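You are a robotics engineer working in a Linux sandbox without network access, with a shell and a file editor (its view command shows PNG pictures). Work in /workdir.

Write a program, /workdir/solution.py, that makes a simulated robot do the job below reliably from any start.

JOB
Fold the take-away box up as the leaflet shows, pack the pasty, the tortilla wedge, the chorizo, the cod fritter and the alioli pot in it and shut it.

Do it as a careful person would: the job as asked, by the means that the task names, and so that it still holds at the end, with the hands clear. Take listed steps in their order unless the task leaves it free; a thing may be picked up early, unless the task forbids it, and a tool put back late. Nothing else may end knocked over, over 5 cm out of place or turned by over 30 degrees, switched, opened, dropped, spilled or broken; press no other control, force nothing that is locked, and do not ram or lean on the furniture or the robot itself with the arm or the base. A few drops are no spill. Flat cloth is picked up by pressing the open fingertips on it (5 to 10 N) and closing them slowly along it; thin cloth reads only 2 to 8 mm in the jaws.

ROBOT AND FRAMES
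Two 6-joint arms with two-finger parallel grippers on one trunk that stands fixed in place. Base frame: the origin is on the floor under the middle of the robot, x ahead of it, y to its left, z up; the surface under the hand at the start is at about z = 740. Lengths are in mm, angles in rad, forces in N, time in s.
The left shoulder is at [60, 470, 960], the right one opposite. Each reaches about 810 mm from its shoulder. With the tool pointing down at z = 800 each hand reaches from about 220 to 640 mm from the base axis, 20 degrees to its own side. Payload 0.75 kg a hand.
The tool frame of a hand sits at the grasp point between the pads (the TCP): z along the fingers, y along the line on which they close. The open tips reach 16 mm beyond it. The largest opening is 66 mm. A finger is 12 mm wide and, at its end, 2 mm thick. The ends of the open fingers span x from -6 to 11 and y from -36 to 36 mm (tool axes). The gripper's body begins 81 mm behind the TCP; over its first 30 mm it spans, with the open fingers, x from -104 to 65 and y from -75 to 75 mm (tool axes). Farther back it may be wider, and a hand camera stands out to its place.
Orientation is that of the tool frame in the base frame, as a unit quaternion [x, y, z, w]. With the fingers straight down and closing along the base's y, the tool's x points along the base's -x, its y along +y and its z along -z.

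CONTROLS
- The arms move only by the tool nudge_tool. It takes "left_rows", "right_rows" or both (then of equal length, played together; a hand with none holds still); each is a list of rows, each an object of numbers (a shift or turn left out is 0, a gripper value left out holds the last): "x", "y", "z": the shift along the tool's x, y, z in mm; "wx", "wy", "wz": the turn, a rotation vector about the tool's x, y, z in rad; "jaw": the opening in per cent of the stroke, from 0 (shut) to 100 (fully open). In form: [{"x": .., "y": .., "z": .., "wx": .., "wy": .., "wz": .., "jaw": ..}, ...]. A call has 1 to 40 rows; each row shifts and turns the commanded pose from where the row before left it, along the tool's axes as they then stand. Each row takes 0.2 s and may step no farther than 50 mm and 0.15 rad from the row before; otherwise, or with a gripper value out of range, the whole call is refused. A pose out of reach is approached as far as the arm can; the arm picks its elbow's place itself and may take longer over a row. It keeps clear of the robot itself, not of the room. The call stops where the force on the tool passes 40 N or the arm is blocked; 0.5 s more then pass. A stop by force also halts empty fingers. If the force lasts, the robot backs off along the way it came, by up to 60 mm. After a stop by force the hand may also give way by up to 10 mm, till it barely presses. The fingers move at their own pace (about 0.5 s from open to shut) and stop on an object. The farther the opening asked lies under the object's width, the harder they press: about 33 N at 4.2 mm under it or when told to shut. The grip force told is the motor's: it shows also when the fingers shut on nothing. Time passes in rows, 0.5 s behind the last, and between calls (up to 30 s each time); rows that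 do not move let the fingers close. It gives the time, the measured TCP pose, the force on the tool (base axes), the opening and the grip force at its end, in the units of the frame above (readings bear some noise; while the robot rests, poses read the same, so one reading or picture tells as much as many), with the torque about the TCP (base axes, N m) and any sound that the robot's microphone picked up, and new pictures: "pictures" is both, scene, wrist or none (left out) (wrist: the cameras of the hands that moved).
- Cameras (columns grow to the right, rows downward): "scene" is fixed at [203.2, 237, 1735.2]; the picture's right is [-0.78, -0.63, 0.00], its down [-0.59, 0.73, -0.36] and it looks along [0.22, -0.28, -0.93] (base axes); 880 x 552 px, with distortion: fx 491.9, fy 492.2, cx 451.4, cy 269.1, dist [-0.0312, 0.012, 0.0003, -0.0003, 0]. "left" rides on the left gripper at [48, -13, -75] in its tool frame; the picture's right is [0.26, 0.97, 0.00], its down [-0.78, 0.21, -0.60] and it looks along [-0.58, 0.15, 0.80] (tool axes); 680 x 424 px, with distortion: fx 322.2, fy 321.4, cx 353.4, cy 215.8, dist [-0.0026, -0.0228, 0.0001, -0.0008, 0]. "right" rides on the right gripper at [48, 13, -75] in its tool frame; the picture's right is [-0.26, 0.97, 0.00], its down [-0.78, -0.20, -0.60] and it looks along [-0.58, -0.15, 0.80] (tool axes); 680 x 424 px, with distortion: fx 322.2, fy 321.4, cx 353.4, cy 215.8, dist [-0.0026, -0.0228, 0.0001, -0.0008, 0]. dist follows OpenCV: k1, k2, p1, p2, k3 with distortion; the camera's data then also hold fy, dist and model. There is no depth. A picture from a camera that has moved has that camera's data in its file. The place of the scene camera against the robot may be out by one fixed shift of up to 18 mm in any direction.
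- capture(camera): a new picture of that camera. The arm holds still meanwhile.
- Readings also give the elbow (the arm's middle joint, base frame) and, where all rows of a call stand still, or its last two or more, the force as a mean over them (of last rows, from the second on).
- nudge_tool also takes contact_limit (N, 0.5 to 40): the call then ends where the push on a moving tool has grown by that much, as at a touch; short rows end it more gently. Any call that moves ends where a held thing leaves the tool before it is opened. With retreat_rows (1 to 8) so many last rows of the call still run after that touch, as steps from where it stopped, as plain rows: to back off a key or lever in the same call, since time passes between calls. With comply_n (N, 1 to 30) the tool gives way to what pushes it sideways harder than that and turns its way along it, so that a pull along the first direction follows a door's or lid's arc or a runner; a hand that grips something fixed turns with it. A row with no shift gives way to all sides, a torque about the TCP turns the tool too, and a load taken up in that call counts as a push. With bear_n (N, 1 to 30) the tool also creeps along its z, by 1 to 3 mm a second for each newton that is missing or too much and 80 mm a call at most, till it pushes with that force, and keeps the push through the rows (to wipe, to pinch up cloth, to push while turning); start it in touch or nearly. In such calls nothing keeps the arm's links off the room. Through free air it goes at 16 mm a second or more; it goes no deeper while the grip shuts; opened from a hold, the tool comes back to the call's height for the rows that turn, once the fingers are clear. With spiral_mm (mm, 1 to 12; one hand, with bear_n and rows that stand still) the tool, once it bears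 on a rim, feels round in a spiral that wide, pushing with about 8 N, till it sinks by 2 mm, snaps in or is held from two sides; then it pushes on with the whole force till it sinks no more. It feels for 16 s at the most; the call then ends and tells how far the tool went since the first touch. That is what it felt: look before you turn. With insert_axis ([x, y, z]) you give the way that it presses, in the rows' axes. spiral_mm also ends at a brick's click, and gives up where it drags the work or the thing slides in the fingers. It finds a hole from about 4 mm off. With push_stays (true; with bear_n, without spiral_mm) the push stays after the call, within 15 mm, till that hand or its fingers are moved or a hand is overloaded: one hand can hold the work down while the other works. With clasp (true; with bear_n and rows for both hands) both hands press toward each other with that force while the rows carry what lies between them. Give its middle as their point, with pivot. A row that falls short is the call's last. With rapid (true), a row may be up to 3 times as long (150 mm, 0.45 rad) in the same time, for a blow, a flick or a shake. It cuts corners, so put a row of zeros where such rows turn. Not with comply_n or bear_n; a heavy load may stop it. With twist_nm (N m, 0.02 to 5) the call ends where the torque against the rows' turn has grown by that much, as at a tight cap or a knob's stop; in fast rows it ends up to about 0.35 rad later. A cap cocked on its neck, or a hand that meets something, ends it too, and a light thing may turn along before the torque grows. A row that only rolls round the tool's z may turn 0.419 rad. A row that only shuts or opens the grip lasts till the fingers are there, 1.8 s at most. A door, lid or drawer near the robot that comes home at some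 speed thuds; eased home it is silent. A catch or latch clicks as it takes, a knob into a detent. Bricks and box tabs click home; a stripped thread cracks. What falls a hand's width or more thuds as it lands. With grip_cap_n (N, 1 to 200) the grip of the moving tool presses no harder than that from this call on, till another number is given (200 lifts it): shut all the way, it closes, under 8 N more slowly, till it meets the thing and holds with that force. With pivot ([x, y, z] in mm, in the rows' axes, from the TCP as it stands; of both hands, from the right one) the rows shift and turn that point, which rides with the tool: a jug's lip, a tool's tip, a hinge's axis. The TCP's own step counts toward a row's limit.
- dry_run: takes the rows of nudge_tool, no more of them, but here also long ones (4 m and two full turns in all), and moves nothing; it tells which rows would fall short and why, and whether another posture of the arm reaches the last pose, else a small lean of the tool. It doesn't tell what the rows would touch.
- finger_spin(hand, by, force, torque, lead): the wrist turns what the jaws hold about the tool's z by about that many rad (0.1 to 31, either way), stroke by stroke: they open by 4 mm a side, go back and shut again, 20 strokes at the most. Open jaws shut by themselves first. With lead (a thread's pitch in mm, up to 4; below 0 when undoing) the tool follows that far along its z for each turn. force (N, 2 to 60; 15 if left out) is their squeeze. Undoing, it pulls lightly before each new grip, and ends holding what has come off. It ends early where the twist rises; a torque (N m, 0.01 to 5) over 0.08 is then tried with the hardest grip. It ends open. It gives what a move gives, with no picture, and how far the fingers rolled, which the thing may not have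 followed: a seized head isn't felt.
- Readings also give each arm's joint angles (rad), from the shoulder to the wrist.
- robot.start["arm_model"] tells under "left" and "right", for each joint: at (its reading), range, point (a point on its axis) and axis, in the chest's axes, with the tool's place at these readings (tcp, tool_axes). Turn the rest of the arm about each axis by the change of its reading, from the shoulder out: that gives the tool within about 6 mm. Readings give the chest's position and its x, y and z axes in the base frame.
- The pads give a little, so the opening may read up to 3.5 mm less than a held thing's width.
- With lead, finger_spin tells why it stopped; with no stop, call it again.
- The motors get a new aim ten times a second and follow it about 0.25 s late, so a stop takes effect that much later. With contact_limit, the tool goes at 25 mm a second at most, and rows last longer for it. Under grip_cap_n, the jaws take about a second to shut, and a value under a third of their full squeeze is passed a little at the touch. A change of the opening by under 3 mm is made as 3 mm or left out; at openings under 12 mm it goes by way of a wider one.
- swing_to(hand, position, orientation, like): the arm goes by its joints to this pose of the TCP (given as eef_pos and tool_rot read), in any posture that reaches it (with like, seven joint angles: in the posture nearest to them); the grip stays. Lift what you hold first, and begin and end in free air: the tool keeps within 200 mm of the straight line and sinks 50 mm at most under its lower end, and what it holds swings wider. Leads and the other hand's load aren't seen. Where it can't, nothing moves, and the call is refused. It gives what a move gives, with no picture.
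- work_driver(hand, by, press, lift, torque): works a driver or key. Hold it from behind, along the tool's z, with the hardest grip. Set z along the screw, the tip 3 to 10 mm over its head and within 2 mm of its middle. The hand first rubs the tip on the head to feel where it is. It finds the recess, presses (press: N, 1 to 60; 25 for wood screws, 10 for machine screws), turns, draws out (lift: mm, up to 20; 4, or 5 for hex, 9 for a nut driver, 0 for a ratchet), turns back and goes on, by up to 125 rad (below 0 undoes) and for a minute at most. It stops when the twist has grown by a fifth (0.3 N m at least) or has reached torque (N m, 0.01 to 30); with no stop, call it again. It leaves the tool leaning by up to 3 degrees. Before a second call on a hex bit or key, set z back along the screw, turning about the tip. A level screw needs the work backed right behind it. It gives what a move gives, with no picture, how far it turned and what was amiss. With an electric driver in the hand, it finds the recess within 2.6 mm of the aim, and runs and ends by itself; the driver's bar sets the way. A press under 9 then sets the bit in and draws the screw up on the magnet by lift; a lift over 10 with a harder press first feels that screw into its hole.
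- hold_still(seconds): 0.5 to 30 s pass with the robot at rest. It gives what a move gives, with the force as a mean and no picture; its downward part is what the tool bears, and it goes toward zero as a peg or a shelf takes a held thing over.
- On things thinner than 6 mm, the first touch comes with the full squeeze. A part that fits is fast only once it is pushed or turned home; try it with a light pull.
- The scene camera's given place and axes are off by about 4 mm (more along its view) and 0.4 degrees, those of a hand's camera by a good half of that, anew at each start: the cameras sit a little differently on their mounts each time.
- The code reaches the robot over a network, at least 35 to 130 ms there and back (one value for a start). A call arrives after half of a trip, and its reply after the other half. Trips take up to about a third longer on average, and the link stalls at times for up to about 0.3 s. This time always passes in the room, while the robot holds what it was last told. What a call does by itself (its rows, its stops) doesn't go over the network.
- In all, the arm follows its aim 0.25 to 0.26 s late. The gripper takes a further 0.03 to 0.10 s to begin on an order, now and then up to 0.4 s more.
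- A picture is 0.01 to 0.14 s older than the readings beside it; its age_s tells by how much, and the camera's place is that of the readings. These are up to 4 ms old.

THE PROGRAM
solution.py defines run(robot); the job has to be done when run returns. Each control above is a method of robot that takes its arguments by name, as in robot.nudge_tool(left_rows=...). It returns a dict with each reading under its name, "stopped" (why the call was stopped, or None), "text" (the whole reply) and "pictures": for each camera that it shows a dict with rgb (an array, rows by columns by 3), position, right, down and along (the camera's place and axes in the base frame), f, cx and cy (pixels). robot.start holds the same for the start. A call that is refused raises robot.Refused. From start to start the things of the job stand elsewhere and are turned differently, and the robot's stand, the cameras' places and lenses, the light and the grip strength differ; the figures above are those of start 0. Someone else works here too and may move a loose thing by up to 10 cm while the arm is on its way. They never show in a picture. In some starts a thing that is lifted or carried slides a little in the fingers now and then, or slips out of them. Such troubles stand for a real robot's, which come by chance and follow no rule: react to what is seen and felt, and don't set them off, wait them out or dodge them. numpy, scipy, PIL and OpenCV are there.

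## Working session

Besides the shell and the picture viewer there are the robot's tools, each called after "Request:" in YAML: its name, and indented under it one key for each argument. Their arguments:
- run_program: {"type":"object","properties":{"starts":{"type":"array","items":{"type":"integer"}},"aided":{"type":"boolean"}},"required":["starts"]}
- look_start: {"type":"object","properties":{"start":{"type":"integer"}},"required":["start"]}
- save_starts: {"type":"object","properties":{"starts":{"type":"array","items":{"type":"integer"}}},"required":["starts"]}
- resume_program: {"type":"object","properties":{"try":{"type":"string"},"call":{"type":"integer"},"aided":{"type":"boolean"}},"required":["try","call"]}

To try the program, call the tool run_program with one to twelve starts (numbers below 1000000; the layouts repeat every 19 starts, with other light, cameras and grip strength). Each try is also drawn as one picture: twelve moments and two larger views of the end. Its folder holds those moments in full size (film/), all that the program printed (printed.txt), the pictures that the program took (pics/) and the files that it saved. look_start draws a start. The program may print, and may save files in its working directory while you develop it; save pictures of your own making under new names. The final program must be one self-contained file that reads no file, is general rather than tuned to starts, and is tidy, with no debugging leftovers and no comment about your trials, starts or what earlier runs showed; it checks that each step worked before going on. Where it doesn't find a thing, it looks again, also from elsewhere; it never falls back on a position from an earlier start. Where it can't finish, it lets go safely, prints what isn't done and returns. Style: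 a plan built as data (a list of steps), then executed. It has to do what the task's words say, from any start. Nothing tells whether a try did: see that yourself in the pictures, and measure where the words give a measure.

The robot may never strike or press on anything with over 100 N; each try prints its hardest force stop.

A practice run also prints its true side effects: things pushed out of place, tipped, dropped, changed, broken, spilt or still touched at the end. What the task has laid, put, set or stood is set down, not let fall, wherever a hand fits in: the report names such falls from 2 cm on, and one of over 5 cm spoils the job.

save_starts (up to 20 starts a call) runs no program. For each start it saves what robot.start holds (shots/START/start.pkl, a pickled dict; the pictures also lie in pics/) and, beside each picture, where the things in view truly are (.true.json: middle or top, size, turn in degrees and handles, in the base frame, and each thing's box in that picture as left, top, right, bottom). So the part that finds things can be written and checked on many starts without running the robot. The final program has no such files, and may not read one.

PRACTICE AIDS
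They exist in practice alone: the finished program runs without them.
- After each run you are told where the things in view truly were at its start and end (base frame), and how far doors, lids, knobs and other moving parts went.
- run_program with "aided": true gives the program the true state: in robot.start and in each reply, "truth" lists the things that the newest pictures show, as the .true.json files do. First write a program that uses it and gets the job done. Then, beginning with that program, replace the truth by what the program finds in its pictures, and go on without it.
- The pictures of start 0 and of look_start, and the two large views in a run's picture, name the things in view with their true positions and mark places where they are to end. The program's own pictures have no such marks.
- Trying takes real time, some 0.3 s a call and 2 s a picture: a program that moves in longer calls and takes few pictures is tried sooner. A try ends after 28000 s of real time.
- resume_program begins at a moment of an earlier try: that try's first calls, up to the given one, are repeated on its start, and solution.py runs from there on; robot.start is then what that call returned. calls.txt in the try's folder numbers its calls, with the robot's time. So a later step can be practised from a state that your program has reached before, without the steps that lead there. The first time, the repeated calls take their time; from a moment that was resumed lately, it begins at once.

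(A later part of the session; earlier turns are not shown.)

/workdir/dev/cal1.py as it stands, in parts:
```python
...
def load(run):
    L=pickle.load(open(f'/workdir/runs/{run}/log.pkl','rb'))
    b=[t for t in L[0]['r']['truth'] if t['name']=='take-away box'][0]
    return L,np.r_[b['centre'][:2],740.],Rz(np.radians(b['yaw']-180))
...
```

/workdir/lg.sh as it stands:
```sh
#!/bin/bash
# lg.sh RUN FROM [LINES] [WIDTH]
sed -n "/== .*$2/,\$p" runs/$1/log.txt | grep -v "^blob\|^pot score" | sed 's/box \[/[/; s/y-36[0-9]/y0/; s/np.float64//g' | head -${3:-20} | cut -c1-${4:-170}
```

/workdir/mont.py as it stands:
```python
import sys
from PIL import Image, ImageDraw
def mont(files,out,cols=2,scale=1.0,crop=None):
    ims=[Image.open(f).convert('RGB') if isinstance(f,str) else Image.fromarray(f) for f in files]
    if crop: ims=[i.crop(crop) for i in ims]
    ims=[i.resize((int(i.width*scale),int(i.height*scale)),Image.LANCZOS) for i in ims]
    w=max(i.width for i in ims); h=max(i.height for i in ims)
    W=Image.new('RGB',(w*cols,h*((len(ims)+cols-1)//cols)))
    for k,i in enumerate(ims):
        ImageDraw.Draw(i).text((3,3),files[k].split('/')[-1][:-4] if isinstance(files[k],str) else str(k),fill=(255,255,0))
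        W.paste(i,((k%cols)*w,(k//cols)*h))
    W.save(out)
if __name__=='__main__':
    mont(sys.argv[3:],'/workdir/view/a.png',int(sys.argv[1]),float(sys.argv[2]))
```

Request:
run_program:
  starts: [0,1,16,2,3,7,11,12]
  aided: true

```text
start 0: the program ran to its end; ended at 959 s after 340 calls; force stops 0; side effects: tapas box is still touched; picture: runs/079_start0/film.png
truly, at the start (base frame, mm): take-away box middle [458.0, 229.0, 741.0], turned 180.0 degrees; pasty middle [328.0, -305.0, 754.0], turned -86.0 degrees; take-away box inside top [458.0, 227.0, 743.0], turned 180.0 degrees; tortilla wedge middle [390.0, -305.0, 757.0], turned -90.0 degrees; chorizo middle [452.0, -305.0, 756.0], turned -96.0 degrees; cod fritter middle [510.0, -305.0, 758.0], turned -82.0 degrees; alioli pot middle [572.0, -305.0, 759.0], turned -90.0 degrees; black order tray middle [450.0, -305.0, 746.0], turned -90.0 degrees; take-away box right back ear middle [338.0, 104.0, 741.0], turned to 0.0 degrees (shut 90.0, open 0.0); take-away box right lid wing middle [347.0, -20.0, 741.0], turned to 0.0 degrees (shut 90.0, open 0.0); take-away box lid flap middle [458.0, -133.0, 741.0], turned to 0.0 degrees (shut 90.0, open 0.0); take-away box back wall middle [458.0, 103.0, 741.0], turned to -0.0 degrees (shut 90.0, open 0.0); take-away box lid middle [458.0, -17.0, 741.0], turned to 0.0 degrees (shut 90.0, open 0.0); take-away box right side middle [338.0, 229.0, 741.0], turned to 0.0 degrees (shut 90.0, open 0.0); take-away box left lid wing middle [569.0, -21.0, 741.0], turned to 0.0 degrees (shut 90.0, open 0.0); take-away box left back ear middle [578.0, 104.0, 741.0], turned to 0.0 degrees (shut 90.0, open 0.0)
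truly, at the end (base frame, mm): take-away box middle [394.0, 38.0, 741.0], turned 0.0 degrees; pasty middle [328.0, -305.0, 754.0], turned -86.0 degrees; take-away box inside top [394.0, 40.0, 743.0], turned 0.0 degrees; tortilla wedge middle [390.0, -305.0, 757.0], turned -90.0 degrees; chorizo middle [452.0, -305.0, 756.0], turned -96.0 degrees; cod fritter middle [510.0, -305.0, 758.0], turned -82.0 degrees; alioli pot middle [572.0, -305.0, 759.0], turned -90.0 degrees; take-away box lid flap middle [392.0, 345.0, 875.0], turned to 72.5 degrees (shut 90.0, open 0.0); take-away box lid middle [393.0, 268.0, 804.0], turned to 19.4 degrees (shut 90.0, open 0.0); take-away box left side middle [297.0, 38.0, 766.0], turned to 88.7 degrees (shut 90.0, open 0.0); take-away box back wall middle [394.0, 163.0, 747.0], turned to 12.9 degrees (shut 90.0, open 0.0); take-away box right side middle [491.0, 39.0, 766.0], turned to 88.7 degrees (shut 90.0, open 0.0); take-away box right back ear middle [464.0, 138.0, 766.0], turned to 87.7 degrees (shut 90.0, open 0.0); take-away box left back ear middle [323.0, 140.0, 766.0], turned to 81.5 degrees (shut 90.0, open 0.0); take-away box right lid wing middle [484.0, 262.0, 822.0], turned to 92.1 degrees (shut 90.0, open 0.0); take-away box inner wall middle [395.0, -56.0, 767.0], turned to 99.0 degrees (shut 90.0, open 0.0)
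truly, parts that move: take-away box right back ear turns from 90 (shut) to 0 (open) degrees: 0 at the start, -8.5 to 155.1 on the way, 87.7 at the end; take-away box right lid wing turns from 90 (shut) to 0 (open) degrees: 0 at the start, 0 to 161.7 on the way, 92.1 at the end; take-away box lid flap turns from 90 (shut) to 0 (open) degrees: 0 at the start, -11.1 to 136.2 on the way, 72.5 at the end; take-away box back wall turns from 90 (shut) to 0 (open) degrees: -0 at the start, -0.4 to 50 on the way, 12.9 at the end; take-away box lid turns from 90 (shut) to 0 (open) degrees: 0 at the start, 0 to 57 on the way, 19.4 at the end; take-away box right side turns from 90 (shut) to 0 (open) degrees: 0 at the start, 0 to 140 on the way, 88.7 at the end; take-away box left lid wing turns from 90 (shut) to 0 (open) degrees: 0 at the start, 0 to 162 on the way, 95.9 at the end; take-away box left back ear turns from 90 (shut) to 0 (open) degrees: 0 at the start, -0.9 to 142.4 on the way, 81.5 at the end
fold the flap | the flap stands at 98 degrees; the left hand has no hold on the flap; the left hand has no hold on the flap;
GAVE UP
real 1740 s

start 1: the program ran to its end; ended at 1186 s after 408 calls; force stops 0; side effects: none; picture: runs/079_start1/film.png
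truly, at the start (base frame, mm): take-away box middle [506.0, 265.0, 741.0], turned 179.0 degrees; pasty middle [378.0, -255.0, 754.0], turned -86.0 degrees; take-away box inside top [506.0, 263.0, 743.0], turned 179.0 degrees; tortilla wedge middle [440.0, -255.0, 757.0], turned -90.0 degrees; chorizo middle [502.0, -255.0, 756.0], turned -96.0 degrees; cod fritter middle [560.0, -255.0, 758.0], turned -82.0 degrees; alioli pot middle [622.0, -255.0, 759.0], turned -90.0 degrees; black order tray middle [500.0, -255.0, 746.0], turned -90.0 degrees; take-away box lid flap middle [500.0, -97.0, 741.0], turned to 0.0 degrees (shut 90.0, open 0.0); take-away box right back ear middle [383.0, 142.0, 741.0], turned to 0.0 degrees (shut 90.0, open 0.0); take-away box right lid wing middle [391.0, 17.0, 741.0], turned to 0.0 degrees (shut 90.0, open 0.0); take-away box right side middle [385.0, 267.0, 741.0], turned to 0.0 degrees (shut 90.0, open 0.0); take-away box lid middle [502.0, 19.0, 741.0], turned to 0.0 degrees (shut 90.0, open 0.0); take-away box back wall middle [504.0, 139.0, 741.0], turned to -0.0 degrees (shut 90.0, open 0.0); take-away box left lid wing middle [613.0, 14.0, 741.0], turned to 0.0 degrees (shut 90.0, open 0.0)
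truly, at the end (base frame, mm): take-away box inside top [387.0, 18.0, 743.0], turned -3.0 degrees; take-away box back wall middle [392.0, 119.0, 766.0], turned to 88.4 degrees (shut 90.0, open 0.0); take-away box lid middle [387.0, 23.0, 786.0], turned to 93.6 degrees (shut 90.0, open 0.0); take-away box left lid wing middle [296.0, 25.0, 767.0], turned to 91.5 degrees (shut 90.0, open 0.0); black order tray middle [498.0, -259.0, 746.0], turned -91.0 degrees; take-away box left side middle [290.0, 22.0, 766.0], turned to 89.5 degrees (shut 90.0, open 0.0); take-away box right lid wing middle [478.0, 15.0, 767.0], turned to 93.7 degrees (shut 90.0, open 0.0); take-away box right side middle [483.0, 11.0, 766.0], turned to 89.5 degrees (shut 90.0, open 0.0); take-away box wall top middle [381.0, -82.0, 790.0], turned to 81.7 degrees (shut 90.0, open 0.0); take-away box inner wall middle [382.0, -78.0, 767.0], turned to 97.4 degrees (shut 90.0, open 0.0); take-away box lid flap middle [382.0, -74.0, 763.0], turned to 86.4 degrees (shut 90.0, open 0.0); take-away box front wall middle [381.0, -85.0, 766.0], turned to 89.5 degrees (shut 90.0, open 0.0)
truly, parts that move: take-away box lid flap turns from 90 (shut) to 0 (open) degrees: 0 at the start, -10.5 to 137.2 on the way, 86.4 at the end; take-away box right back ear turns from 90 (shut) to 0 (open) degrees: 0 at the start, -6.7 to 154.7 on the way, 89.5 at the end; take-away box right lid wing turns from 90 (shut) to 0 (open) degrees: 0 at the start, 0 to 159.2 on the way, 93.7 at the end; take-away box right side turns from 90 (shut) to 0 (open) degrees: 0 at the start, 0 to 138.9 on the way, 89.5 at the end; take-away box lid turns from 90 (shut) to 0 (open) degrees: 0 at the start, 0 to 93.6 on the way, 93.6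 at the end; take-away box back wall turns from 90 (shut) to 0 (open) degrees: -0 at the start, -0.2 to 90 on the way, 88.4 at the end; take-away box left lid wing turns from 90 (shut) to 0 (open) degrees: 0 at the start, 0 to 160 on the way, 91.5 at the end; take-away box wall top turns from 90 (shut) to 0 (open) degrees: -0 at the start, -0 to 122.6 on the way, 81.7 at the end
pack the tortilla wedge | the tortilla wedge is not to be seen in the box;
ALL DONE
real 2020 s

start 16: the program ran to its end; ended at 1089 s after 377 calls; force stops 0; side effects: none; picture: runs/079_start16/film.png
truly, at the start (base frame, mm): take-away box middle [419.0, 214.0, 741.0], turned 169.0 degrees; pasty middle [278.0, -305.0, 754.0], turned -86.0 degrees; take-away box inside top [419.0, 212.0, 743.0], turned 169.0 degrees; tortilla wedge middle [340.0, -305.0, 757.0], turned -90.0 degrees; chorizo middle [402.0, -305.0, 756.0], turned -96.0 degrees; cod fritter middle [460.0, -305.0, 758.0], turned -82.0 degrees; alioli pot middle [522.0, -305.0, 759.0], turned -90.0 degrees; black order tray middle [400.0, -305.0, 746.0], turned -90.0 degrees; take-away box back wall middle [396.0, 90.0, 741.0], turned to -0.0 degrees (shut 90.0, open 0.0); take-away box lid middle [374.0, -29.0, 741.0], turned to 0.0 degrees (shut 90.0, open 0.0); take-away box right back ear middle [278.0, 113.0, 741.0], turned to 0.0 degrees (shut 90.0, open 0.0); take-away box right lid wing middle [265.0, -11.0, 741.0], turned to 0.0 degrees (shut 90.0, open 0.0); take-away box left back ear middle [515.0, 68.0, 741.0], turned to 0.0 degrees (shut 90.0, open 0.0); take-away box left lid wing middle [483.0, -52.0, 741.0], turned to 0.0 degrees (shut 90.0, open 0.0); take-away box lid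 flap middle [353.0, -143.0, 741.0], turned to 0.0 degrees (shut 90.0, open 0.0); take-away box right side middle [301.0, 236.0, 741.0], turned to 0.0 degrees (shut 90.0, open 0.0)
truly, at the end (base frame, mm): take-away box middle [376.0, 23.0, 741.0], turned -1.0 degrees; pasty middle [278.0, -307.0, 754.0], turned -87.0 degrees; take-away box inside top [376.0, 24.0, 743.0], turned -1.0 degrees; tortilla wedge middle [340.0, -305.0, 757.0], turned -90.0 degrees; chorizo middle [402.0, -305.0, 756.0], turned -96.0 degrees; cod fritter middle [421.0, 75.0, 757.0], turned -95.0 degrees; alioli pot middle [339.0, 73.0, 758.0], turned -46.0 degrees; black order tray middle [400.0, -305.0, 746.0], turned -90.0 degrees; take-away box lid flap middle [384.0, 328.0, 872.0], turned to 77.6 degrees (shut 90.0, open 0.0); take-away box left lid wing middle [290.0, 248.0, 819.0], turned to 90.8 degrees (shut 90.0, open 0.0); take-away box front wall middle [374.0, -79.0, 766.0], turned to 89.5 degrees (shut 90.0, open 0.0); take-away box wall top middle [374.0, -76.0, 790.0], turned to 80.7 degrees (shut 90.0, open 0.0); take-away box lid middle [382.0, 253.0, 802.0], turned to 21.9 degrees (shut 90.0, open 0.0); take-away box inner wall middle [374.0, -72.0, 767.0], turned to 98.3 degrees (shut 90.0, open 0.0); take-away box right lid wing middle [473.0, 244.0, 819.0], turned to 90.9 degrees (shut 90.0, open 0.0); take-away box right front ear middle [442.0, -77.0, 766.0], turned to 89.6 degrees (shut 90.0, open 0.0)
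truly, parts that move: take-away box back wall turns from 90 (shut) to 0 (open) degrees: -0 at the start, -0 to 48.7 on the way, 10.3 at the end; take-away box lid turns from 90 (shut) to 0 (open) degrees: 0 at the start, 0 to 56.8 on the way, 21.9 at the end; take-away box right back ear turns from 90 (shut) to 0 (open) degrees: 0 at the start, -6.4 to 149.6 on the way, 85.5 at the end; take-away box right lid wing turns from 90 (shut) to 0 (open) degrees: 0 at the start, 0 to 158.1 on the way, 90.9 at the end; take-away box left back ear turns from 90 (shut) to 0 (open) degrees: 0 at the start, -0.9 to 145 on the way, 82.9 at the end; take-away box left lid wing turns from 90 (shut) to 0 (open) degrees: 0 at the start, 0 to 157.8 on the way, 90.8 at the end; take-away box lid flap turns from 90 (shut) to 0 (open) degrees: 0 at the start, -10.1 to 136.2 on the way, 77.6 at the end; take-away box right side turns from 90 (shut) to 0 (open) degrees: 0 at the start, 0 to 138.7 on the way, 88.7 at the end
pack the pasty | stopped in row 4 (right hand): the held thing left the tool; t; stopped in row 4 (right hand): the held thing left the tool; t; stopped in row 3 (right hand): the held thing left the tool; t;
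GAVE UP
real 1815 s

start 2: the program ran to its end; ended at 1260 s after 450 calls; force stops 0; side effects: none; picture: runs/079_start2/film.png
truly, at the start (base frame, mm): take-away box middle [539.0, 314.0, 741.0], turned 167.0 degrees; pasty middle [378.0, -205.0, 754.0], turned -86.0 degrees; take-away box inside top [539.0, 313.0, 743.0], turned 167.0 degrees; tortilla wedge middle [440.0, -205.0, 757.0], turned -90.0 degrees; chorizo middle [502.0, -205.0, 756.0], turned -96.0 degrees; cod fritter middle [560.0, -205.0, 758.0], turned -82.0 degrees; alioli pot middle [622.0, -205.0, 759.0], turned -90.0 degrees; black order tray middle [500.0, -205.0, 746.0], turned -90.0 degrees; take-away box right lid wing middle [375.0, 96.0, 741.0], turned to 0.0 degrees (shut 90.0, open 0.0); take-away box right back ear middle [394.0, 220.0, 741.0], turned to 0.0 degrees (shut 90.0, open 0.0); take-away box lid flap middle [457.0, -39.0, 741.0], turned to 0.0 degrees (shut 90.0, open 0.0); take-away box lid middle [484.0, 74.0, 741.0], turned to 0.0 degrees (shut 90.0, open 0.0); take-away box back wall middle [511.0, 192.0, 741.0], turned to -0.0 degrees (shut 90.0, open 0.0); take-away box right side middle [422.0, 342.0, 741.0], turned to 0.0 degrees (shut 90.0, open 0.0)
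truly, at the end (base frame, mm): take-away box inside top [383.0, 17.0, 743.0], turned -3.0 degrees; take-away box back wall middle [388.0, 117.0, 766.0], turned to 87.6 degrees (shut 90.0, open 0.0); take-away box lid middle [383.0, 22.0, 786.0], turned to 94.3 degrees (shut 90.0, open 0.0); take-away box left lid wing middle [293.0, 23.0, 767.0], turned to 95.7 degrees (shut 90.0, open 0.0); take-away box left side middle [287.0, 19.0, 766.0], turned to 91.6 degrees (shut 90.0, open 0.0); take-away box right lid wing middle [476.0, 15.0, 767.0], turned to 87.8 degrees (shut 90.0, open 0.0); take-away box right side middle [479.0, 10.0, 766.0], turned to 89.5 degrees (shut 90.0, open 0.0); take-away box wall top middle [378.0, -84.0, 790.0], turned to 82.7 degrees (shut 90.0, open 0.0); black order tray middle [498.0, -203.0, 746.0], turned -90.0 degrees; take-away box inner wall middle [378.0, -80.0, 767.0], turned to 96.4 degrees (shut 90.0, open 0.0); take-away box front wall middle [378.0, -87.0, 766.0], turned to 89.5 degrees (shut 90.0, open 0.0)
truly, parts that move: take-away box right lid wing turns from 90 (shut) to 0 (open) degrees: 0 at the start, 0 to 157.8 on the way, 87.8 at the end; take-away box right back ear turns from 90 (shut) to 0 (open) degrees: 0 at the start, -7.4 to 149.1 on the way, 89.4 at the end; take-away box lid flap turns from 90 (shut) to 0 (open) degrees: 0 at the start, -8.6 to 137.4 on the way, 85.5 at the end; take-away box lid turns from 90 (shut) to 0 (open) degrees: 0 at the start, 0 to 94.3 on the way, 94.3 at the end; take-away box back wall turns from 90 (shut) to 0 (open) degrees: -0 at the start, -0.2 to 88 on the way, 87.6 at the end; take-away box right side turns from 90 (shut) to 0 (open) degrees: 0 at the start, 0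 to 139.5 on the way, 89.5 at the end; take-away box front wall turns from 90 (shut) to 0 (open) degrees: -0 at the start, -0.3 to 90.8 on the way, 89.5 at the end; take-away box wall top turns from 90 (shut) to 0 (open) degrees: -0 at the start, -0 to 124.6 on the way, 82.7 at the end
fold up the near side | stopped in row 9 (left hand): the held thing left the tool; th;
fold the flap | the flap stands at 97 degrees;
ALL DONE
real 2163 s

start 3: the program ran to its end; ended at 1178 s after 401 calls; force stops 0; side effects: none; picture: runs/079_start3/film.png
truly, at the start (base frame, mm): take-away box middle [505.0, 277.0, 741.0], turned 177.0 degrees; pasty middle [378.0, -255.0, 754.0], turned -86.0 degrees; take-away box inside top [505.0, 275.0, 743.0], turned 177.0 degrees; tortilla wedge middle [440.0, -255.0, 757.0], turned -90.0 degrees; chorizo middle [502.0, -255.0, 756.0], turned -96.0 degrees; cod fritter middle [560.0, -255.0, 758.0], turned -82.0 degrees; alioli pot middle [622.0, -255.0, 759.0], turned -90.0 degrees; take-away box right back ear middle [379.0, 157.0, 741.0], turned to 0.0 degrees (shut 90.0, open 0.0); take-away box right lid wing middle [383.0, 33.0, 741.0], turned to 0.0 degrees (shut 90.0, open 0.0); take-away box back wall middle [499.0, 151.0, 741.0], turned to -0.0 degrees (shut 90.0, open 0.0); take-away box lid middle [494.0, 31.0, 741.0], turned to 0.0 degrees (shut 90.0, open 0.0); take-away box right side middle [384.0, 282.0, 741.0], turned to 0.0 degrees (shut 90.0, open 0.0); take-away box lid flap middle [489.0, -85.0, 741.0], turned to 0.0 degrees (shut 90.0, open 0.0); black order tray middle [500.0, -255.0, 746.0], turned -90.0 degrees; take-away box left lid wing middle [604.0, 23.0, 741.0], turned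 to 0.0 degrees (shut 90.0, open 0.0); take-away box left back ear middle [620.0, 146.0, 741.0], turned to 0.0 degrees (shut 90.0, open 0.0)
truly, at the end (base frame, mm): take-away box middle [378.0, 13.0, 741.0], turned -3.0 degrees; take-away box inside top [378.0, 15.0, 743.0], turned -3.0 degrees; take-away box back wall middle [383.0, 115.0, 766.0], turned to 87.9 degrees (shut 90.0, open 0.0); take-away box lid middle [378.0, 20.0, 786.0], turned to 94.1 degrees (shut 90.0, open 0.0); black order tray middle [500.0, -255.0, 746.0], turned -90.0 degrees; take-away box left lid wing middle [287.0, 21.0, 767.0], turned to 91.6 degrees (shut 90.0, open 0.0); take-away box left side middle [281.0, 18.0, 766.0], turned to 89.5 degrees (shut 90.0, open 0.0); take-away box right lid wing middle [470.0, 13.0, 767.0], turned to 90.2 degrees (shut 90.0, open 0.0); take-away box right side middle [475.0, 8.0, 766.0], turned to 89.5 degrees (shut 90.0, open 0.0); take-away box wall top middle [373.0, -86.0, 790.0], turned to 81.2 degrees (shut 90.0, open 0.0); take-away box inner wall middle [374.0, -82.0, 767.0], turned to 97.9 degrees (shut 90.0, open 0.0); take-away box lid flap middle [374.0, -77.0, 763.0], turned to 85.8 degrees (shut 90.0, open 0.0); take-away box front wall middle [373.0, -89.0, 766.0], turned to 89.5 degrees (shut 90.0, open 0.0)
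truly, parts that move: take-away box right back ear turns from 90 (shut) to 0 (open) degrees: 0 at the start, -6.8 to 149.4 on the way, 89.4 at the end; take-away box right lid wing turns from 90 (shut) to 0 (open) degrees: 0 at the start, 0 to 157.3 on the way, 90.2 at the end; take-away box back wall turns from 90 (shut) to 0 (open) degrees: -0 at the start, -0.7 to 90.5 on the way, 87.9 at the end; take-away box lid turns from 90 (shut) to 0 (open) degrees: 0 at the start, 0 to 94.1 on the way, 94.1 at the end; take-away box right side turns from 90 (shut) to 0 (open) degrees: 0 at the start, 0 to 139 on the way, 89.5 at the end; take-away box lid flap turns from 90 (shut) to 0 (open) degrees: 0 at the start, -8.6 to 135.6 on the way, 85.8 at the end; take-away box left lid wing turns from 90 (shut) to 0 (open) degrees: 0 at the start, 0 to 159.9 on the way, 91.6 at the end; take-away box left back ear turns from 90 (shut) to 0 (open) degrees: 0 at the start, -1 to 146.4 on the way, 89.4 at the end
pack the tortilla wedge | the tortilla wedge is not to be seen in the box;
ALL DONE
real 1986 s

start 7: the program ran to its end; ended at 1139 s after 395 calls; force stops 0; side effects: none; picture: runs/079_start7/film.png
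truly, at the start (base frame, mm): take-away box middle [505.0, 225.0, 741.0], turned 166.0 degrees; pasty middle [328.0, -305.0, 754.0], turned -86.0 degrees; take-away box inside top [504.0, 224.0, 743.0], turned 166.0 degrees; tortilla wedge middle [390.0, -305.0, 757.0], turned -90.0 degrees; chorizo middle [452.0, -305.0, 756.0], turned -96.0 degrees; cod fritter middle [510.0, -305.0, 758.0], turned -82.0 degrees; alioli pot middle [572.0, -305.0, 759.0], turned -90.0 degrees; black order tray middle [450.0, -305.0, 746.0], turned -90.0 degrees; take-away box right lid wing middle [335.0, 11.0, 741.0], turned to 0.0 degrees (shut 90.0, open 0.0); take-away box lid flap middle [414.0, -126.0, 741.0], turned to 0.0 degrees (shut 90.0, open 0.0); take-away box right back ear middle [357.0, 134.0, 741.0], turned to 0.0 degrees (shut 90.0, open 0.0); take-away box lid middle [443.0, -13.0, 741.0], turned to 0.0 degrees (shut 90.0, open 0.0); take-away box back wall middle [473.0, 103.0, 741.0], turned to -0.0 degrees (shut 90.0, open 0.0); take-away box right side middle [388.0, 255.0, 741.0], turned to 0.0 degrees (shut 90.0, open 0.0); take-away box left lid wing middle [550.0, -44.0, 741.0], turned to 0.0 degrees (shut 90.0, open 0.0); take-away box left back ear middle [590.0, 74.0, 741.0], turned to 0.0 degrees (shut 90.0, open 0.0)
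truly, at the end (base frame, mm): take-away box middle [370.0, 23.0, 741.0], turned -2.0 degrees; pasty middle [322.0, -305.0, 754.0], turned -88.0 degrees; take-away box inside top [370.0, 25.0, 743.0], turned -2.0 degrees; tortilla wedge middle [398.0, -303.0, 757.0], turned -90.0 degrees; chorizo middle [460.0, -303.0, 756.0], turned -96.0 degrees; cod fritter middle [412.0, 73.0, 757.0], turned -94.0 degrees; alioli pot middle [335.0, 75.0, 758.0], turned -47.0 degrees; black order tray middle [459.0, -303.0, 746.0], turned -90.0 degrees; take-away box lid flap middle [383.0, 330.0, 871.0], turned to 77.5 degrees (shut 90.0, open 0.0); take-away box front wall middle [366.0, -78.0, 766.0], turned to 89.4 degrees (shut 90.0, open 0.0); take-away box wall top middle [366.0, -75.0, 790.0], turned to 84.9 degrees (shut 90.0, open 0.0); take-away box left lid wing middle [289.0, 251.0, 819.0], turned to 93.5 degrees (shut 90.0, open 0.0); take-away box inner wall middle [366.0, -71.0, 767.0], turned to 94.2 degrees (shut 90.0, open 0.0); take-away box lid middle [380.0, 254.0, 802.0], turned to 20.3 degrees (shut 90.0, open 0.0); take-away box right front ear middle [434.0, -78.0, 766.0], turned to 89.6 degrees (shut 90.0, open 0.0); take-away box right lid wing middle [469.0, 243.0, 819.0], turned to 96.9 degrees (shut 90.0, open 0.0)
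truly, parts that move: take-away box right lid wing turns from 90 (shut) to 0 (open) degrees: 0 at the start, 0 to 163.6 on the way, 96.9 at the end; take-away box lid flap turns from 90 (shut) to 0 (open) degrees: 0 at the start, -10 to 136.3 on the way, 77.5 at the end; take-away box right back ear turns from 90 (shut) to 0 (open) degrees: 0 at the start, -7.4 to 152.8 on the way, 86.8 at the end; take-away box lid turns from 90 (shut) to 0 (open) degrees: 0 at the start, 0 to 57 on the way, 20.3 at the end; take-away box back wall turns from 90 (shut) to 0 (open) degrees: -0 at the start, -0 to 47.9 on the way, 11.3 at the end; take-away box right side turns from 90 (shut) to 0 (open) degrees: 0 at the start, 0 to 139.4 on the way, 88.9 at the end; take-away box left lid wing turns from 90 (shut) to 0 (open) degrees: 0 at the start, 0 to 162.7 on the way, 93.5 at the end; take-away box left back ear turns from 90 (shut) to 0 (open) degrees: 0 at the start, -0.9 to 147.1 on the way, 84.3 at the end
draw the box near | the box has not come along;
pack the pasty | stopped in row 4 (right hand): the held thing left the tool; t; stopped in row 3 (right hand): the held thing left the tool; t; stopped in row 3 (right hand): the held thing left the tool; t;
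GAVE UP
real 1767 s

start 11: the program ran to its end; ended at 1275 s after 458 calls; force stops 0; side effects: none; picture: runs/079_start11/film.png
truly, at the start (base frame, mm): take-away box middle [477.0, 214.0, 741.0], turned 169.0 degrees; pasty middle [328.0, -305.0, 754.0], turned -86.0 degrees; take-away box inside top [476.0, 212.0, 743.0], turned 169.0 degrees; tortilla wedge middle [390.0, -305.0, 757.0], turned -90.0 degrees; chorizo middle [452.0, -305.0, 756.0], turned -96.0 degrees; cod fritter middle [510.0, -305.0, 758.0], turned -82.0 degrees; alioli pot middle [572.0, -305.0, 759.0], turned -90.0 degrees; take-away box right lid wing middle [320.0, -10.0, 741.0], turned to 0.0 degrees (shut 90.0, open 0.0); take-away box right back ear middle [334.0, 114.0, 741.0], turned to 0.0 degrees (shut 90.0, open 0.0); take-away box lid middle [429.0, -28.0, 741.0], turned to 0.0 degrees (shut 90.0, open 0.0); take-away box back wall middle [452.0, 90.0, 741.0], turned to -0.0 degrees (shut 90.0, open 0.0); black order tray middle [450.0, -305.0, 746.0], turned -90.0 degrees; take-away box right side middle [358.0, 237.0, 741.0], turned to 0.0 degrees (shut 90.0, open 0.0); take-away box lid flap middle [407.0, -142.0, 741.0], turned to 0.0 degrees (shut 90.0, open 0.0); take-away box left lid wing middle [537.0, -52.0, 741.0], turned to 0.0 degrees (shut 90.0, open 0.0); take-away box left back ear middle [571.0, 68.0, 741.0], turned to 0.0 degrees (shut 90.0, open 0.0)
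truly, at the end (base frame, mm): take-away box inside top [374.0, 17.0, 743.0], turned -3.0 degrees; black order tray middle [443.0, -309.0, 746.0], turned -92.0 degrees; take-away box back wall middle [379.0, 117.0, 766.0], turned to 88.5 degrees (shut 90.0, open 0.0); take-away box lid middle [374.0, 22.0, 786.0], turned to 93.5 degrees (shut 90.0, open 0.0); take-away box left lid wing middle [282.0, 24.0, 767.0], turned to 90.2 degrees (shut 90.0, open 0.0); take-away box left side middle [277.0, 21.0, 766.0], turned to 89.5 degrees (shut 90.0, open 0.0); take-away box right lid wing middle [466.0, 14.0, 767.0], turned to 87.8 degrees (shut 90.0, open 0.0); take-away box right side middle [470.0, 10.0, 766.0], turned to 89.5 degrees (shut 90.0, open 0.0); take-away box wall top middle [368.0, -83.0, 790.0], turned to 82.1 degrees (shut 90.0, open 0.0); take-away box inner wall middle [369.0, -79.0, 767.0], turned to 97.0 degrees (shut 90.0, open 0.0); take-away box front wall middle [368.0, -86.0, 766.0], turned to 89.5 degrees (shut 90.0, open 0.0)
truly, parts that move: take-away box right lid wing turns from 90 (shut) to 0 (open) degrees: 0 at the start, 0 to 156.4 on the way, 87.8 at the end; take-away box right back ear turns from 90 (shut) to 0 (open) degrees: 0 at the start, -5.6 to 148.2 on the way, 89.5 at the end; take-away box lid turns from 90 (shut) to 0 (open) degrees: 0 at the start, 0 to 93.5 on the way, 93.5 at the end; take-away box back wall turns from 90 (shut) to 0 (open) degrees: -0 at the start, -0 to 89.1 on the way, 88.5 at the end; take-away box right side turns from 90 (shut) to 0 (open) degrees: 0 at the start, 0 to 138.3 on the way, 89.5 at the end; take-away box lid flap turns from 90 (shut) to 0 (open) degrees: 0 at the start, -9.4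 to 136 on the way, 86.5 at the end; take-away box left lid wing turns from 90 (shut) to 0 (open) degrees: 0 at the start, 0 to 160.2 on the way, 90.2 at the end; take-away box left back ear turns from 90 (shut) to 0 (open) degrees: 0 at the start, -1 to 144.9 on the way, 89.5 at the end
take hold of the flap | the finger slips off the flap;
roll the front wall over the ears | the front stands at 47 degrees;
pack the alioli pot | the alioli pot is no longer there;
ALL DONE
real 2083 s

start 12: the program ran to its end; ended at 1092 s after 377 calls; force stops 0; side effects: none; picture: runs/079_start12/film.png
truly, at the start (base frame, mm): take-away box middle [494.0, 290.0, 741.0], turned 179.0 degrees; pasty middle [328.0, -255.0, 754.0], turned -86.0 degrees; take-away box inside top [494.0, 288.0, 743.0], turned 179.0 degrees; tortilla wedge middle [390.0, -255.0, 757.0], turned -90.0 degrees; chorizo middle [452.0, -255.0, 756.0], turned -96.0 degrees; cod fritter middle [510.0, -255.0, 758.0], turned -82.0 degrees; alioli pot middle [572.0, -255.0, 759.0], turned -90.0 degrees; black order tray middle [450.0, -255.0, 746.0], turned -90.0 degrees; take-away box right lid wing middle [379.0, 42.0, 741.0], turned to 0.0 degrees (shut 90.0, open 0.0); take-away box right back ear middle [371.0, 167.0, 741.0], turned to 0.0 degrees (shut 90.0, open 0.0); take-away box lid flap middle [488.0, -72.0, 741.0], turned to 0.0 degrees (shut 90.0, open 0.0); take-away box lid middle [490.0, 44.0, 741.0], turned to 0.0 degrees (shut 90.0, open 0.0); take-away box back wall middle [492.0, 164.0, 741.0], turned to -0.0 degrees (shut 90.0, open 0.0); take-away box right side middle [373.0, 292.0, 741.0], turned to 0.0 degrees (shut 90.0, open 0.0); take-away box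 left lid wing middle [601.0, 39.0, 741.0], turned to 0.0 degrees (shut 90.0, open 0.0); take-away box left back ear middle [612.0, 163.0, 741.0], turned to 0.0 degrees (shut 90.0, open 0.0)
truly, at the end (base frame, mm): take-away box middle [372.0, 24.0, 741.0], turned -2.0 degrees; pasty middle [326.0, -257.0, 754.0], turned -87.0 degrees; take-away box inside top [373.0, 26.0, 743.0], turned -2.0 degrees; tortilla wedge middle [389.0, -256.0, 757.0], turned -91.0 degrees; chorizo middle [451.0, -257.0, 756.0], turned -97.0 degrees; cod fritter middle [416.0, 74.0, 757.0], turned -93.0 degrees; alioli pot middle [335.0, 72.0, 758.0], turned -48.0 degrees; black order tray middle [449.0, -257.0, 746.0], turned -91.0 degrees; take-away box front wall middle [369.0, -78.0, 766.0], turned to 89.5 degrees (shut 90.0, open 0.0); take-away box wall top middle [369.0, -74.0, 790.0], turned to 82.0 degrees (shut 90.0, open 0.0); take-away box inner wall middle [369.0, -71.0, 767.0], turned to 97.0 degrees (shut 90.0, open 0.0); take-away box lid flap middle [382.0, 325.0, 875.0], turned to 77.6 degrees (shut 90.0, open 0.0); take-away box right front ear middle [437.0, -77.0, 766.0], turned to 89.6 degrees (shut 90.0, open 0.0); take-away box left lid wing middle [290.0, 248.0, 820.0], turned to 95.6 degrees (shut 90.0, open 0.0); take-away box lid middle [380.0, 253.0, 803.0], turned to 25.8 degrees (shut 90.0, open 0.0); take-away box right lid wing middle [469.0, 242.0, 820.0], turned to 96.8 degrees (shut 90.0, open 0.0)
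truly, parts that move: take-away box right lid wing turns from 90 (shut) to 0 (open) degrees: 0 at the start, 0 to 162.9 on the way, 96.8 at the end; take-away box right back ear turns from 90 (shut) to 0 (open) degrees: 0 at the start, -7.5 to 154.9 on the way, 88.2 at the end; take-away box lid flap turns from 90 (shut) to 0 (open) degrees: 0 at the start, -10.3 to 136.1 on the way, 77.6 at the end; take-away box lid turns from 90 (shut) to 0 (open) degrees: 0 at the start, 0 to 59.6 on the way, 25.8 at the end; take-away box back wall turns from 90 (shut) to 0 (open) degrees: -0 at the start, -0.1 to 48.4 on the way, 8.4 at the end; take-away box right side turns from 90 (shut) to 0 (open) degrees: 0 at the start, 0 to 139.5 on the way, 88.8 at the end; take-away box left lid wing turns from 90 (shut) to 0 (open) degrees: 0 at the start, -0.3 to 160.9 on the way, 95.6 at the end; take-away box left back ear turns from 90 (shut) to 0 (open) degrees: 0 at the start, -0.9 to 142.8 on the way, 81.9 at the end
pack the pasty | stopped in row 4 (right hand): the held thing left the tool; t; stopped in row 4 (right hand): the held thing left the tool; t; stopped in row 3 (right hand): the held thing left the tool; t;
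GAVE UP
real 1709 s
```

```bash
cd /workdir; cp solution.py dev/old/sol079.py; sed -i 's#| sed .s/box.*| head#| sed "s/box \\[/[/; s/y-36[0-9]/y0/; s/np.float64//g" | python3 dev/flt.py "$5" | head#' lg.sh; cat > dev/flt.py <<'E'
import sys,re
keep=sys.argv[1].split(',') if len(sys.argv)>1 and sys.argv[1] else None
for l in sys.stdin:
    if keep: l=re.sub(r' (front|rim|liner|back|lid|flap|ns|fs|nfe|ffe|nbe|fbe|nw|fw)=[-0-9]+(\([-0-9]+\))?',lambda m:m[0] if m[1] in keep else '',l)
    try: sys.stdout.write(l)
    except BrokenPipeError: break
E
cat lg.sh | tail -1; ./lg.sh 079_start16 "pack the pasty" 9 170 x;  ./lg.sh 079_start7 "pack the pasty" 6 170 x; grep -h "shut #\|lifted" <(sed -n '/== pack/,/== shut/p' runs/079_start{1,2,3,11}/log.txt) | sed 's/.*| //' | cut -c1-40 | paste - - | head -20
```

```text
sed -n "/== .*$2/,\$p" runs/$1/log.txt | grep -v "^blob\|^pot score" | sed "s/box \[/[/; s/y-36[0-9]/y0/; s/np.float64//g" | python3 dev/flt.py "$5" | head -${3:-20} | cut -c1-${4:-170}
== pack the pasty #318 t=984 real=1704
Style(flip=0, lean=0, turns=(180, 0)) 1.0
  down #326 [376, 23, 741] y-181 t0 | gap 53.5 F [1 0 4] gf 0 err [0 0 0]
  shut #327 [376, 23, 741] y-181 t0 | gap 37.8 F [-1 -2  5] gf 4 err [ 0 -1 -1]
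   STOP #328 stopped in row 4 (right hand): the held thing left the tool; the commanded pose is now the measured one
TROUBLE stopped in row 4 (right hand): the held thing left the tool; the commanded pose is now the measured one
  look #342 523/0 [376.7  26.9] 179.1 d [0.7 3.9] 0.1
Style(flip=0, lean=0, turns=(180, 0)) 1.0
  down #349 [376, 23, 741] y-181 t0 | gap 54.0 F [1 2 4] gf 0 err [ 0 -2  1]
== pack the pasty #338 t=1032 real=1651
Style(flip=0, lean=0, turns=(0, 0)) 1.0
  down #346 [370, 23, 741] y-182 t0 | gap 54.0 F [0 1 4] gf 0 err [-2  0  0]
  shut #347 [370, 23, 741] y-182 t0 | gap 36.9 F [0 1 3] gf 4 err [-3  0  0]
   STOP #348 stopped in row 4 (right hand): the held thing left the tool; the commanded pose is now the measured one
TROUBLE stopped in row 4 (right hand): the held thing left the tool; the commanded pose is now the measured one
gap 43.5 F [5 1 4] gf 3 err [-1 -1 -3]	gap 43.5 F [ 1  1 -5] gf 3 err [1 1 2]
gap 35.4 F [0 0 3] gf 2 err [ 1 -1 -1]	gap 35.4 F [ 0  0 -6] gf 2 err [ 3 -1  1
gap 37.4 F [1 0 5] gf 4 err [-1  0 -2]	gap 37.4 F [ 1  1 -6] gf 5 err [ 0  1 -1
gap 30.9 F [-3 -2  4] gf 4 err [-2  0 -4	gap 30.9 F [ 0  0 -6] gf 4 err [ 0  1 -1
gap 25.8 F [-5 -1  4] gf 4 err [-1 -1 -4	gap 25.8 F [ 1  0 -6] gf 4 err [ 1 -1 -1
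gap 42.0 F [2 0 4] gf 4 err [ 1 -5 -3]	gap 42.0 F [ 5  3 -6] gf 4 err [ 2 -3  3
gap 36.0 F [-11  -4   3] gf 3 err [ 1 -2	gap 36.0 F [ 2  2 -6] gf 2 err [ 2 -2  2
gap 37.8 F [-2 -2  4] gf 4 err [ 0 -3 -2	gap 37.4 F [ 1  0 -6] gf 4 err [ 2 -2  0
gap 32.2 F [-3 -1  4] gf 4 err [-1  0  0	gap 32.2 F [ 1  1 -5] gf 4 err [0 2 0]
gap 25.5 F [-3 -2  3] gf 4 err [ 0 -2 -3	gap 25.5 F [ 1  1 -7] gf 4 err [ 3 -3  1
gap 43.4 F [-3 -1  3] gf 3 err [-1  0 -3	gap 43.4 F [ 1  1 -6] gf 3 err [1 1 1]
gap 35.7 F [-11  -3   2] gf 2 err [ 1  1	gap 35.7 F [ 0  0 -6] gf 1 err [2 1 1]
gap 38.1 F [-2 -2  3] gf 4 err [-1  0 -2	gap 38.1 F [-1  0 -6] gf 3 err [ 0  1 -1
gap 31.0 F [-1 -1  3] gf 2 err [-1  1 -3	gap 30.9 F [-1  0 -6] gf 2 err [ 0  2 -1
gap 25.9 F [-2 -1  6] gf 4 err [-2  0 -4	gap 25.9 F [ 2  1 -6] gf 4 err [ 1  1 -1
gap 45.0 F [ 0  2 10] gf 3 err [-1  8  6	gap 44.9 F [ 1  1 -6] gf 4 err [-1  1  1
gap 36.3 F [-1  0  4] gf 2 err [ 0 -1 -1	gap 35.2 F [ 0  0 -5] gf 3 err [-1 -1  0
gap 37.9 F [-1 -2  3] gf 4 err [-3 -2 -3	gap 37.9 F [ 0 -1 -7] gf 4 err [-1  0 -2
gap 31.0 F [1 0 4] gf 2 err [-2  0 -2]	gap 31.0 F [ 0  0 -6] gf 2 err [-1  0 -2
gap 26.2 F [2 0 5] gf 2 err [-1 -2 -3]	gap 26.2 F [ 0  0 -7] gf 3 err [-1 -2 -2
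```

```bash
cd /workdir; python3 - <<'E'
import pickle
L=pickle.load(open('/workdir/runs/079_start16/log.pkl','rb'))
for n,(name,k,r) in enumerate(L,1):
    if r.get('stopped') and n>340: print(n,{a:(len(b) if 'rows' in a else b) for a,b in k.items()},r['stopped'],r['right_finger_gap'],r['right_gripper_force'],[ (t['centre'],t['size'],t['yaw']) for t in r.get('truth',[]) if t['name']=='pasty'])
E
ls runs/079_start16/pics | tail -12 | grep png
```

```text
351 {'right_rows': 6} stopped in row 4 (right hand): the held thing left the tool; the commanded pose is now the measured one 18.0 0.1 [([279.0, -306.0, 754.0], [72.0, 39.0, 20.0], -86.0)]
374 {'right_rows': 6} stopped in row 3 (right hand): the held thing left the tool; the commanded pose is now the measured one 13.0 0.0 [([278.0, -307.0, 754.0], [72.0, 39.0, 20.0], -87.0)]
383_right.png
385_right.png
404_left.png
404_scene.png
406_right.png
408_right.png
```

```bash
cd /workdir; ls runs/079_start16/pics | grep png | tail -12 | tr '\n' ' '; ls runs/079_start1/pics | grep right.png | tail -14 | tr '\n' ' '; grep -h "food pasty" runs/079_start{16,7,12,1,2,3,11}/log.txt | sed 's/.*food/food/' | tr '\n' ';' | cut -c1-1500;  ./lg.sh 079_start1 "pack the tortilla" 16 170 x; sed -n '/== pack the tortilla/,/== pack the chor/p' runs/079_start1/log.txt | grep "^blob" | cut -c1-250
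```

```text
351_scene.png 356_right.png 359_right.png 361_right.png 381_left.png 381_scene.png 383_right.png 385_right.png 404_left.png 404_scene.png 406_right.png 408_right.png 336_right.png 338_right.png 340_right.png 352_right.png 354_right.png 356_right.png 368_right.png 370_right.png 372_right.png 384_right.png 397_right.png 399_right.png 402_right.png 414_right.png food pasty [ 280.2 -301.8] 95 d [2.2 3.2] 1 z 754;food pasty [ 279.6 -301.7] 94 d [1.6 3.3] 0 z 754;food pasty [ 280.4 -303.4] 94 d [2.4 1.6] 0 z 754;food pasty [ 280.6 -302.1] 94 d [2.6 2.9] 1 z 754;food pasty [ 280.8 -303.9] 94 d [2.8 1.1] 1 z 754;food pasty [ 280.5 -303.1] 94 d [1.5 2.9] -0 z 754;food pasty [ 280.7 -305.1] 94 d [1.7 0.9] -0 z 754;food pasty [ 336.4 -302.7] 94 d [8.4 2.3] 0 z 754;food pasty [ 334.9 -304. ] 93 d [6.9 1. ] -1 z 754;food pasty [ 335.7 -301.9] 95 d [7.7 3.1] 1 z 754;food pasty [ 333.2 -305. ] 95 d [7.2 1. ] -0 z 754;food pasty [ 333.3 -303.3] 95 d [7.3 2.7] -0 z 754;food pasty [ 331.2 -305.4] 95 d [7.2 1.6] -0 z 754;food pasty [ 331.4 -304. ] 96 d [7.4 3. ] 1 z 754;food pasty [ 333.4 -252.2] 94 d [5.4 2.8] 0 z 754;food pasty [ 331.4 -253.3] 93 d [4.4 2.7] -0 z 754;food pasty [ 332.3 -251.6] 93 d [5.3 4.4] 0 z 754;food pasty [ 330.3 -254.1] 92 d [4.3 1.9] -1 z 754;food pasty [ 331.2 -255.6] 93 d [5.2 0.4] 0 z 754;food pasty [ 330.1 -254.1] 93 d [4.1 2.9] -1 z 754;food pasty [ 331.1 -252.7] 94 d [5.1 4.3] -0 z 754;food pasty [ 374.3 -253.4] 94 d [-3.7  1.6] 0 z 754;food pasty [ 371.3 -255. ] 92 d [-4.7  1. ] -1 z 754;food pasty [ 372.3 -253.6] 93 d [-3.7  2.4] 0 z 754;food pasty [332.   -8.1] 88 d [-6.   1.9] 0 z 753;food pasty [ 380.  -205.4] 94 d [ 2.  -0.4] 0 z 754;food pasty [ 379.  -203.7] 94 d [1.  0.3] 0 z 754;food pasty [ 379.9 -205.1] 95 d [ 1.9 -1.1] 1 z 754;food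 pasty [332.1  -8. ] 92 d [ 1.1 -0. ] 3 z 753;food pasty [ 376.9 -252. ] 94
== pack the tortilla wedge #331 t=1003 real=1766
Style(flip=180, lean=10, turns=(0, 0)) 0.8563781544540093
  down #338 [384, 25, 741] y-182 t0 | gap 55.1 F [1 1 3] gf 0 err [-1  0 -2]
  shut #339 [384, 25, 741] y-182 t0 | gap 30.9 F [-3 -2  4] gf 4 err [-2  0 -4]
  lifted #340 [384, 25, 741] y-182 t0 | gap 30.9 F [ 0  0 -6] gf 4 err [ 0  1 -1]
  look #342 415/10 [378.1  26.6] 178.3 d [-5.9  1.6] 0.3
  over #343 [384, 25, 741] y-182 t0 | gap 30.9 F [-10 -11   0] gf 3 err [-2  2 -2]
  set #345 [384, 25, 741] y-182 t0 | gap 30.9 F [-4 -6  4] gf 4 err [-3  0 -4]
  free #346 [384, 25, 741] y-182 t0 | gap 43.2 F [ 1  1 -5] gf 0 err [-1  2  0]
  look #358 412/12 [378.1  26.3] 178.3 d [-5.9  1.3] 0.3
== pack the chorizo #360 t=1063 real=1837
Style(flip=0, lean=10, turns=(0, 0)) 0.8492840406270664
  down #368 [384, 25, 741] y-182 t0 | gap 42.2 F [2 0 3] gf 0 err [-1  0 -2]
  shut #369 [384, 25, 741] y-182 t0 | gap 25.8 F [-5 -1  4] gf 4 err [-1 -1 -4]
  lifted #370 [384, 25, 741] y-182 t0 | gap 25.8 F [ 1  0 -6] gf 4 err [ 1 -1 -1]
  look #372 427/8 [378.2  26.5] 178.3 d [-5.8  1.5] 0.3
blob 78 37 0.68 tortilla wedge 1; blob 78 26 0.16 chorizo 1;   food tortilla wedge [ 434.6 -263.7] 89 d [-4.4 -6.7] -0 z 757
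blob 57 25 0.16 chorizo 22; blob 77 38 0.67 tortilla wedge 0;   food tortilla wedge [ 434.6 -262.9] 89 d [-4.4 -5.9] 0 z 757
blob 119 39 0.62 tortilla wedge 66; TROUBLE the tortilla wedge is not to be seen in the box
blob 67 39 0.57 pasty 1; blob 81 39 0.68 tortilla wedge 0; blob 48 41 0.53 cod fritter 3;   food tortilla wedge [418.3  -9.7] 87 d [-5.7 -6.7] -0 z 756
```

```bash
cd /workdir; python3 mont.py 2 1 runs/079_start16/pics/361_right.png runs/079_start1/pics/354_right.png runs/079_start1/pics/372_right.png runs/079_start1/pics/414_right.png
```

```text
(no output)
```

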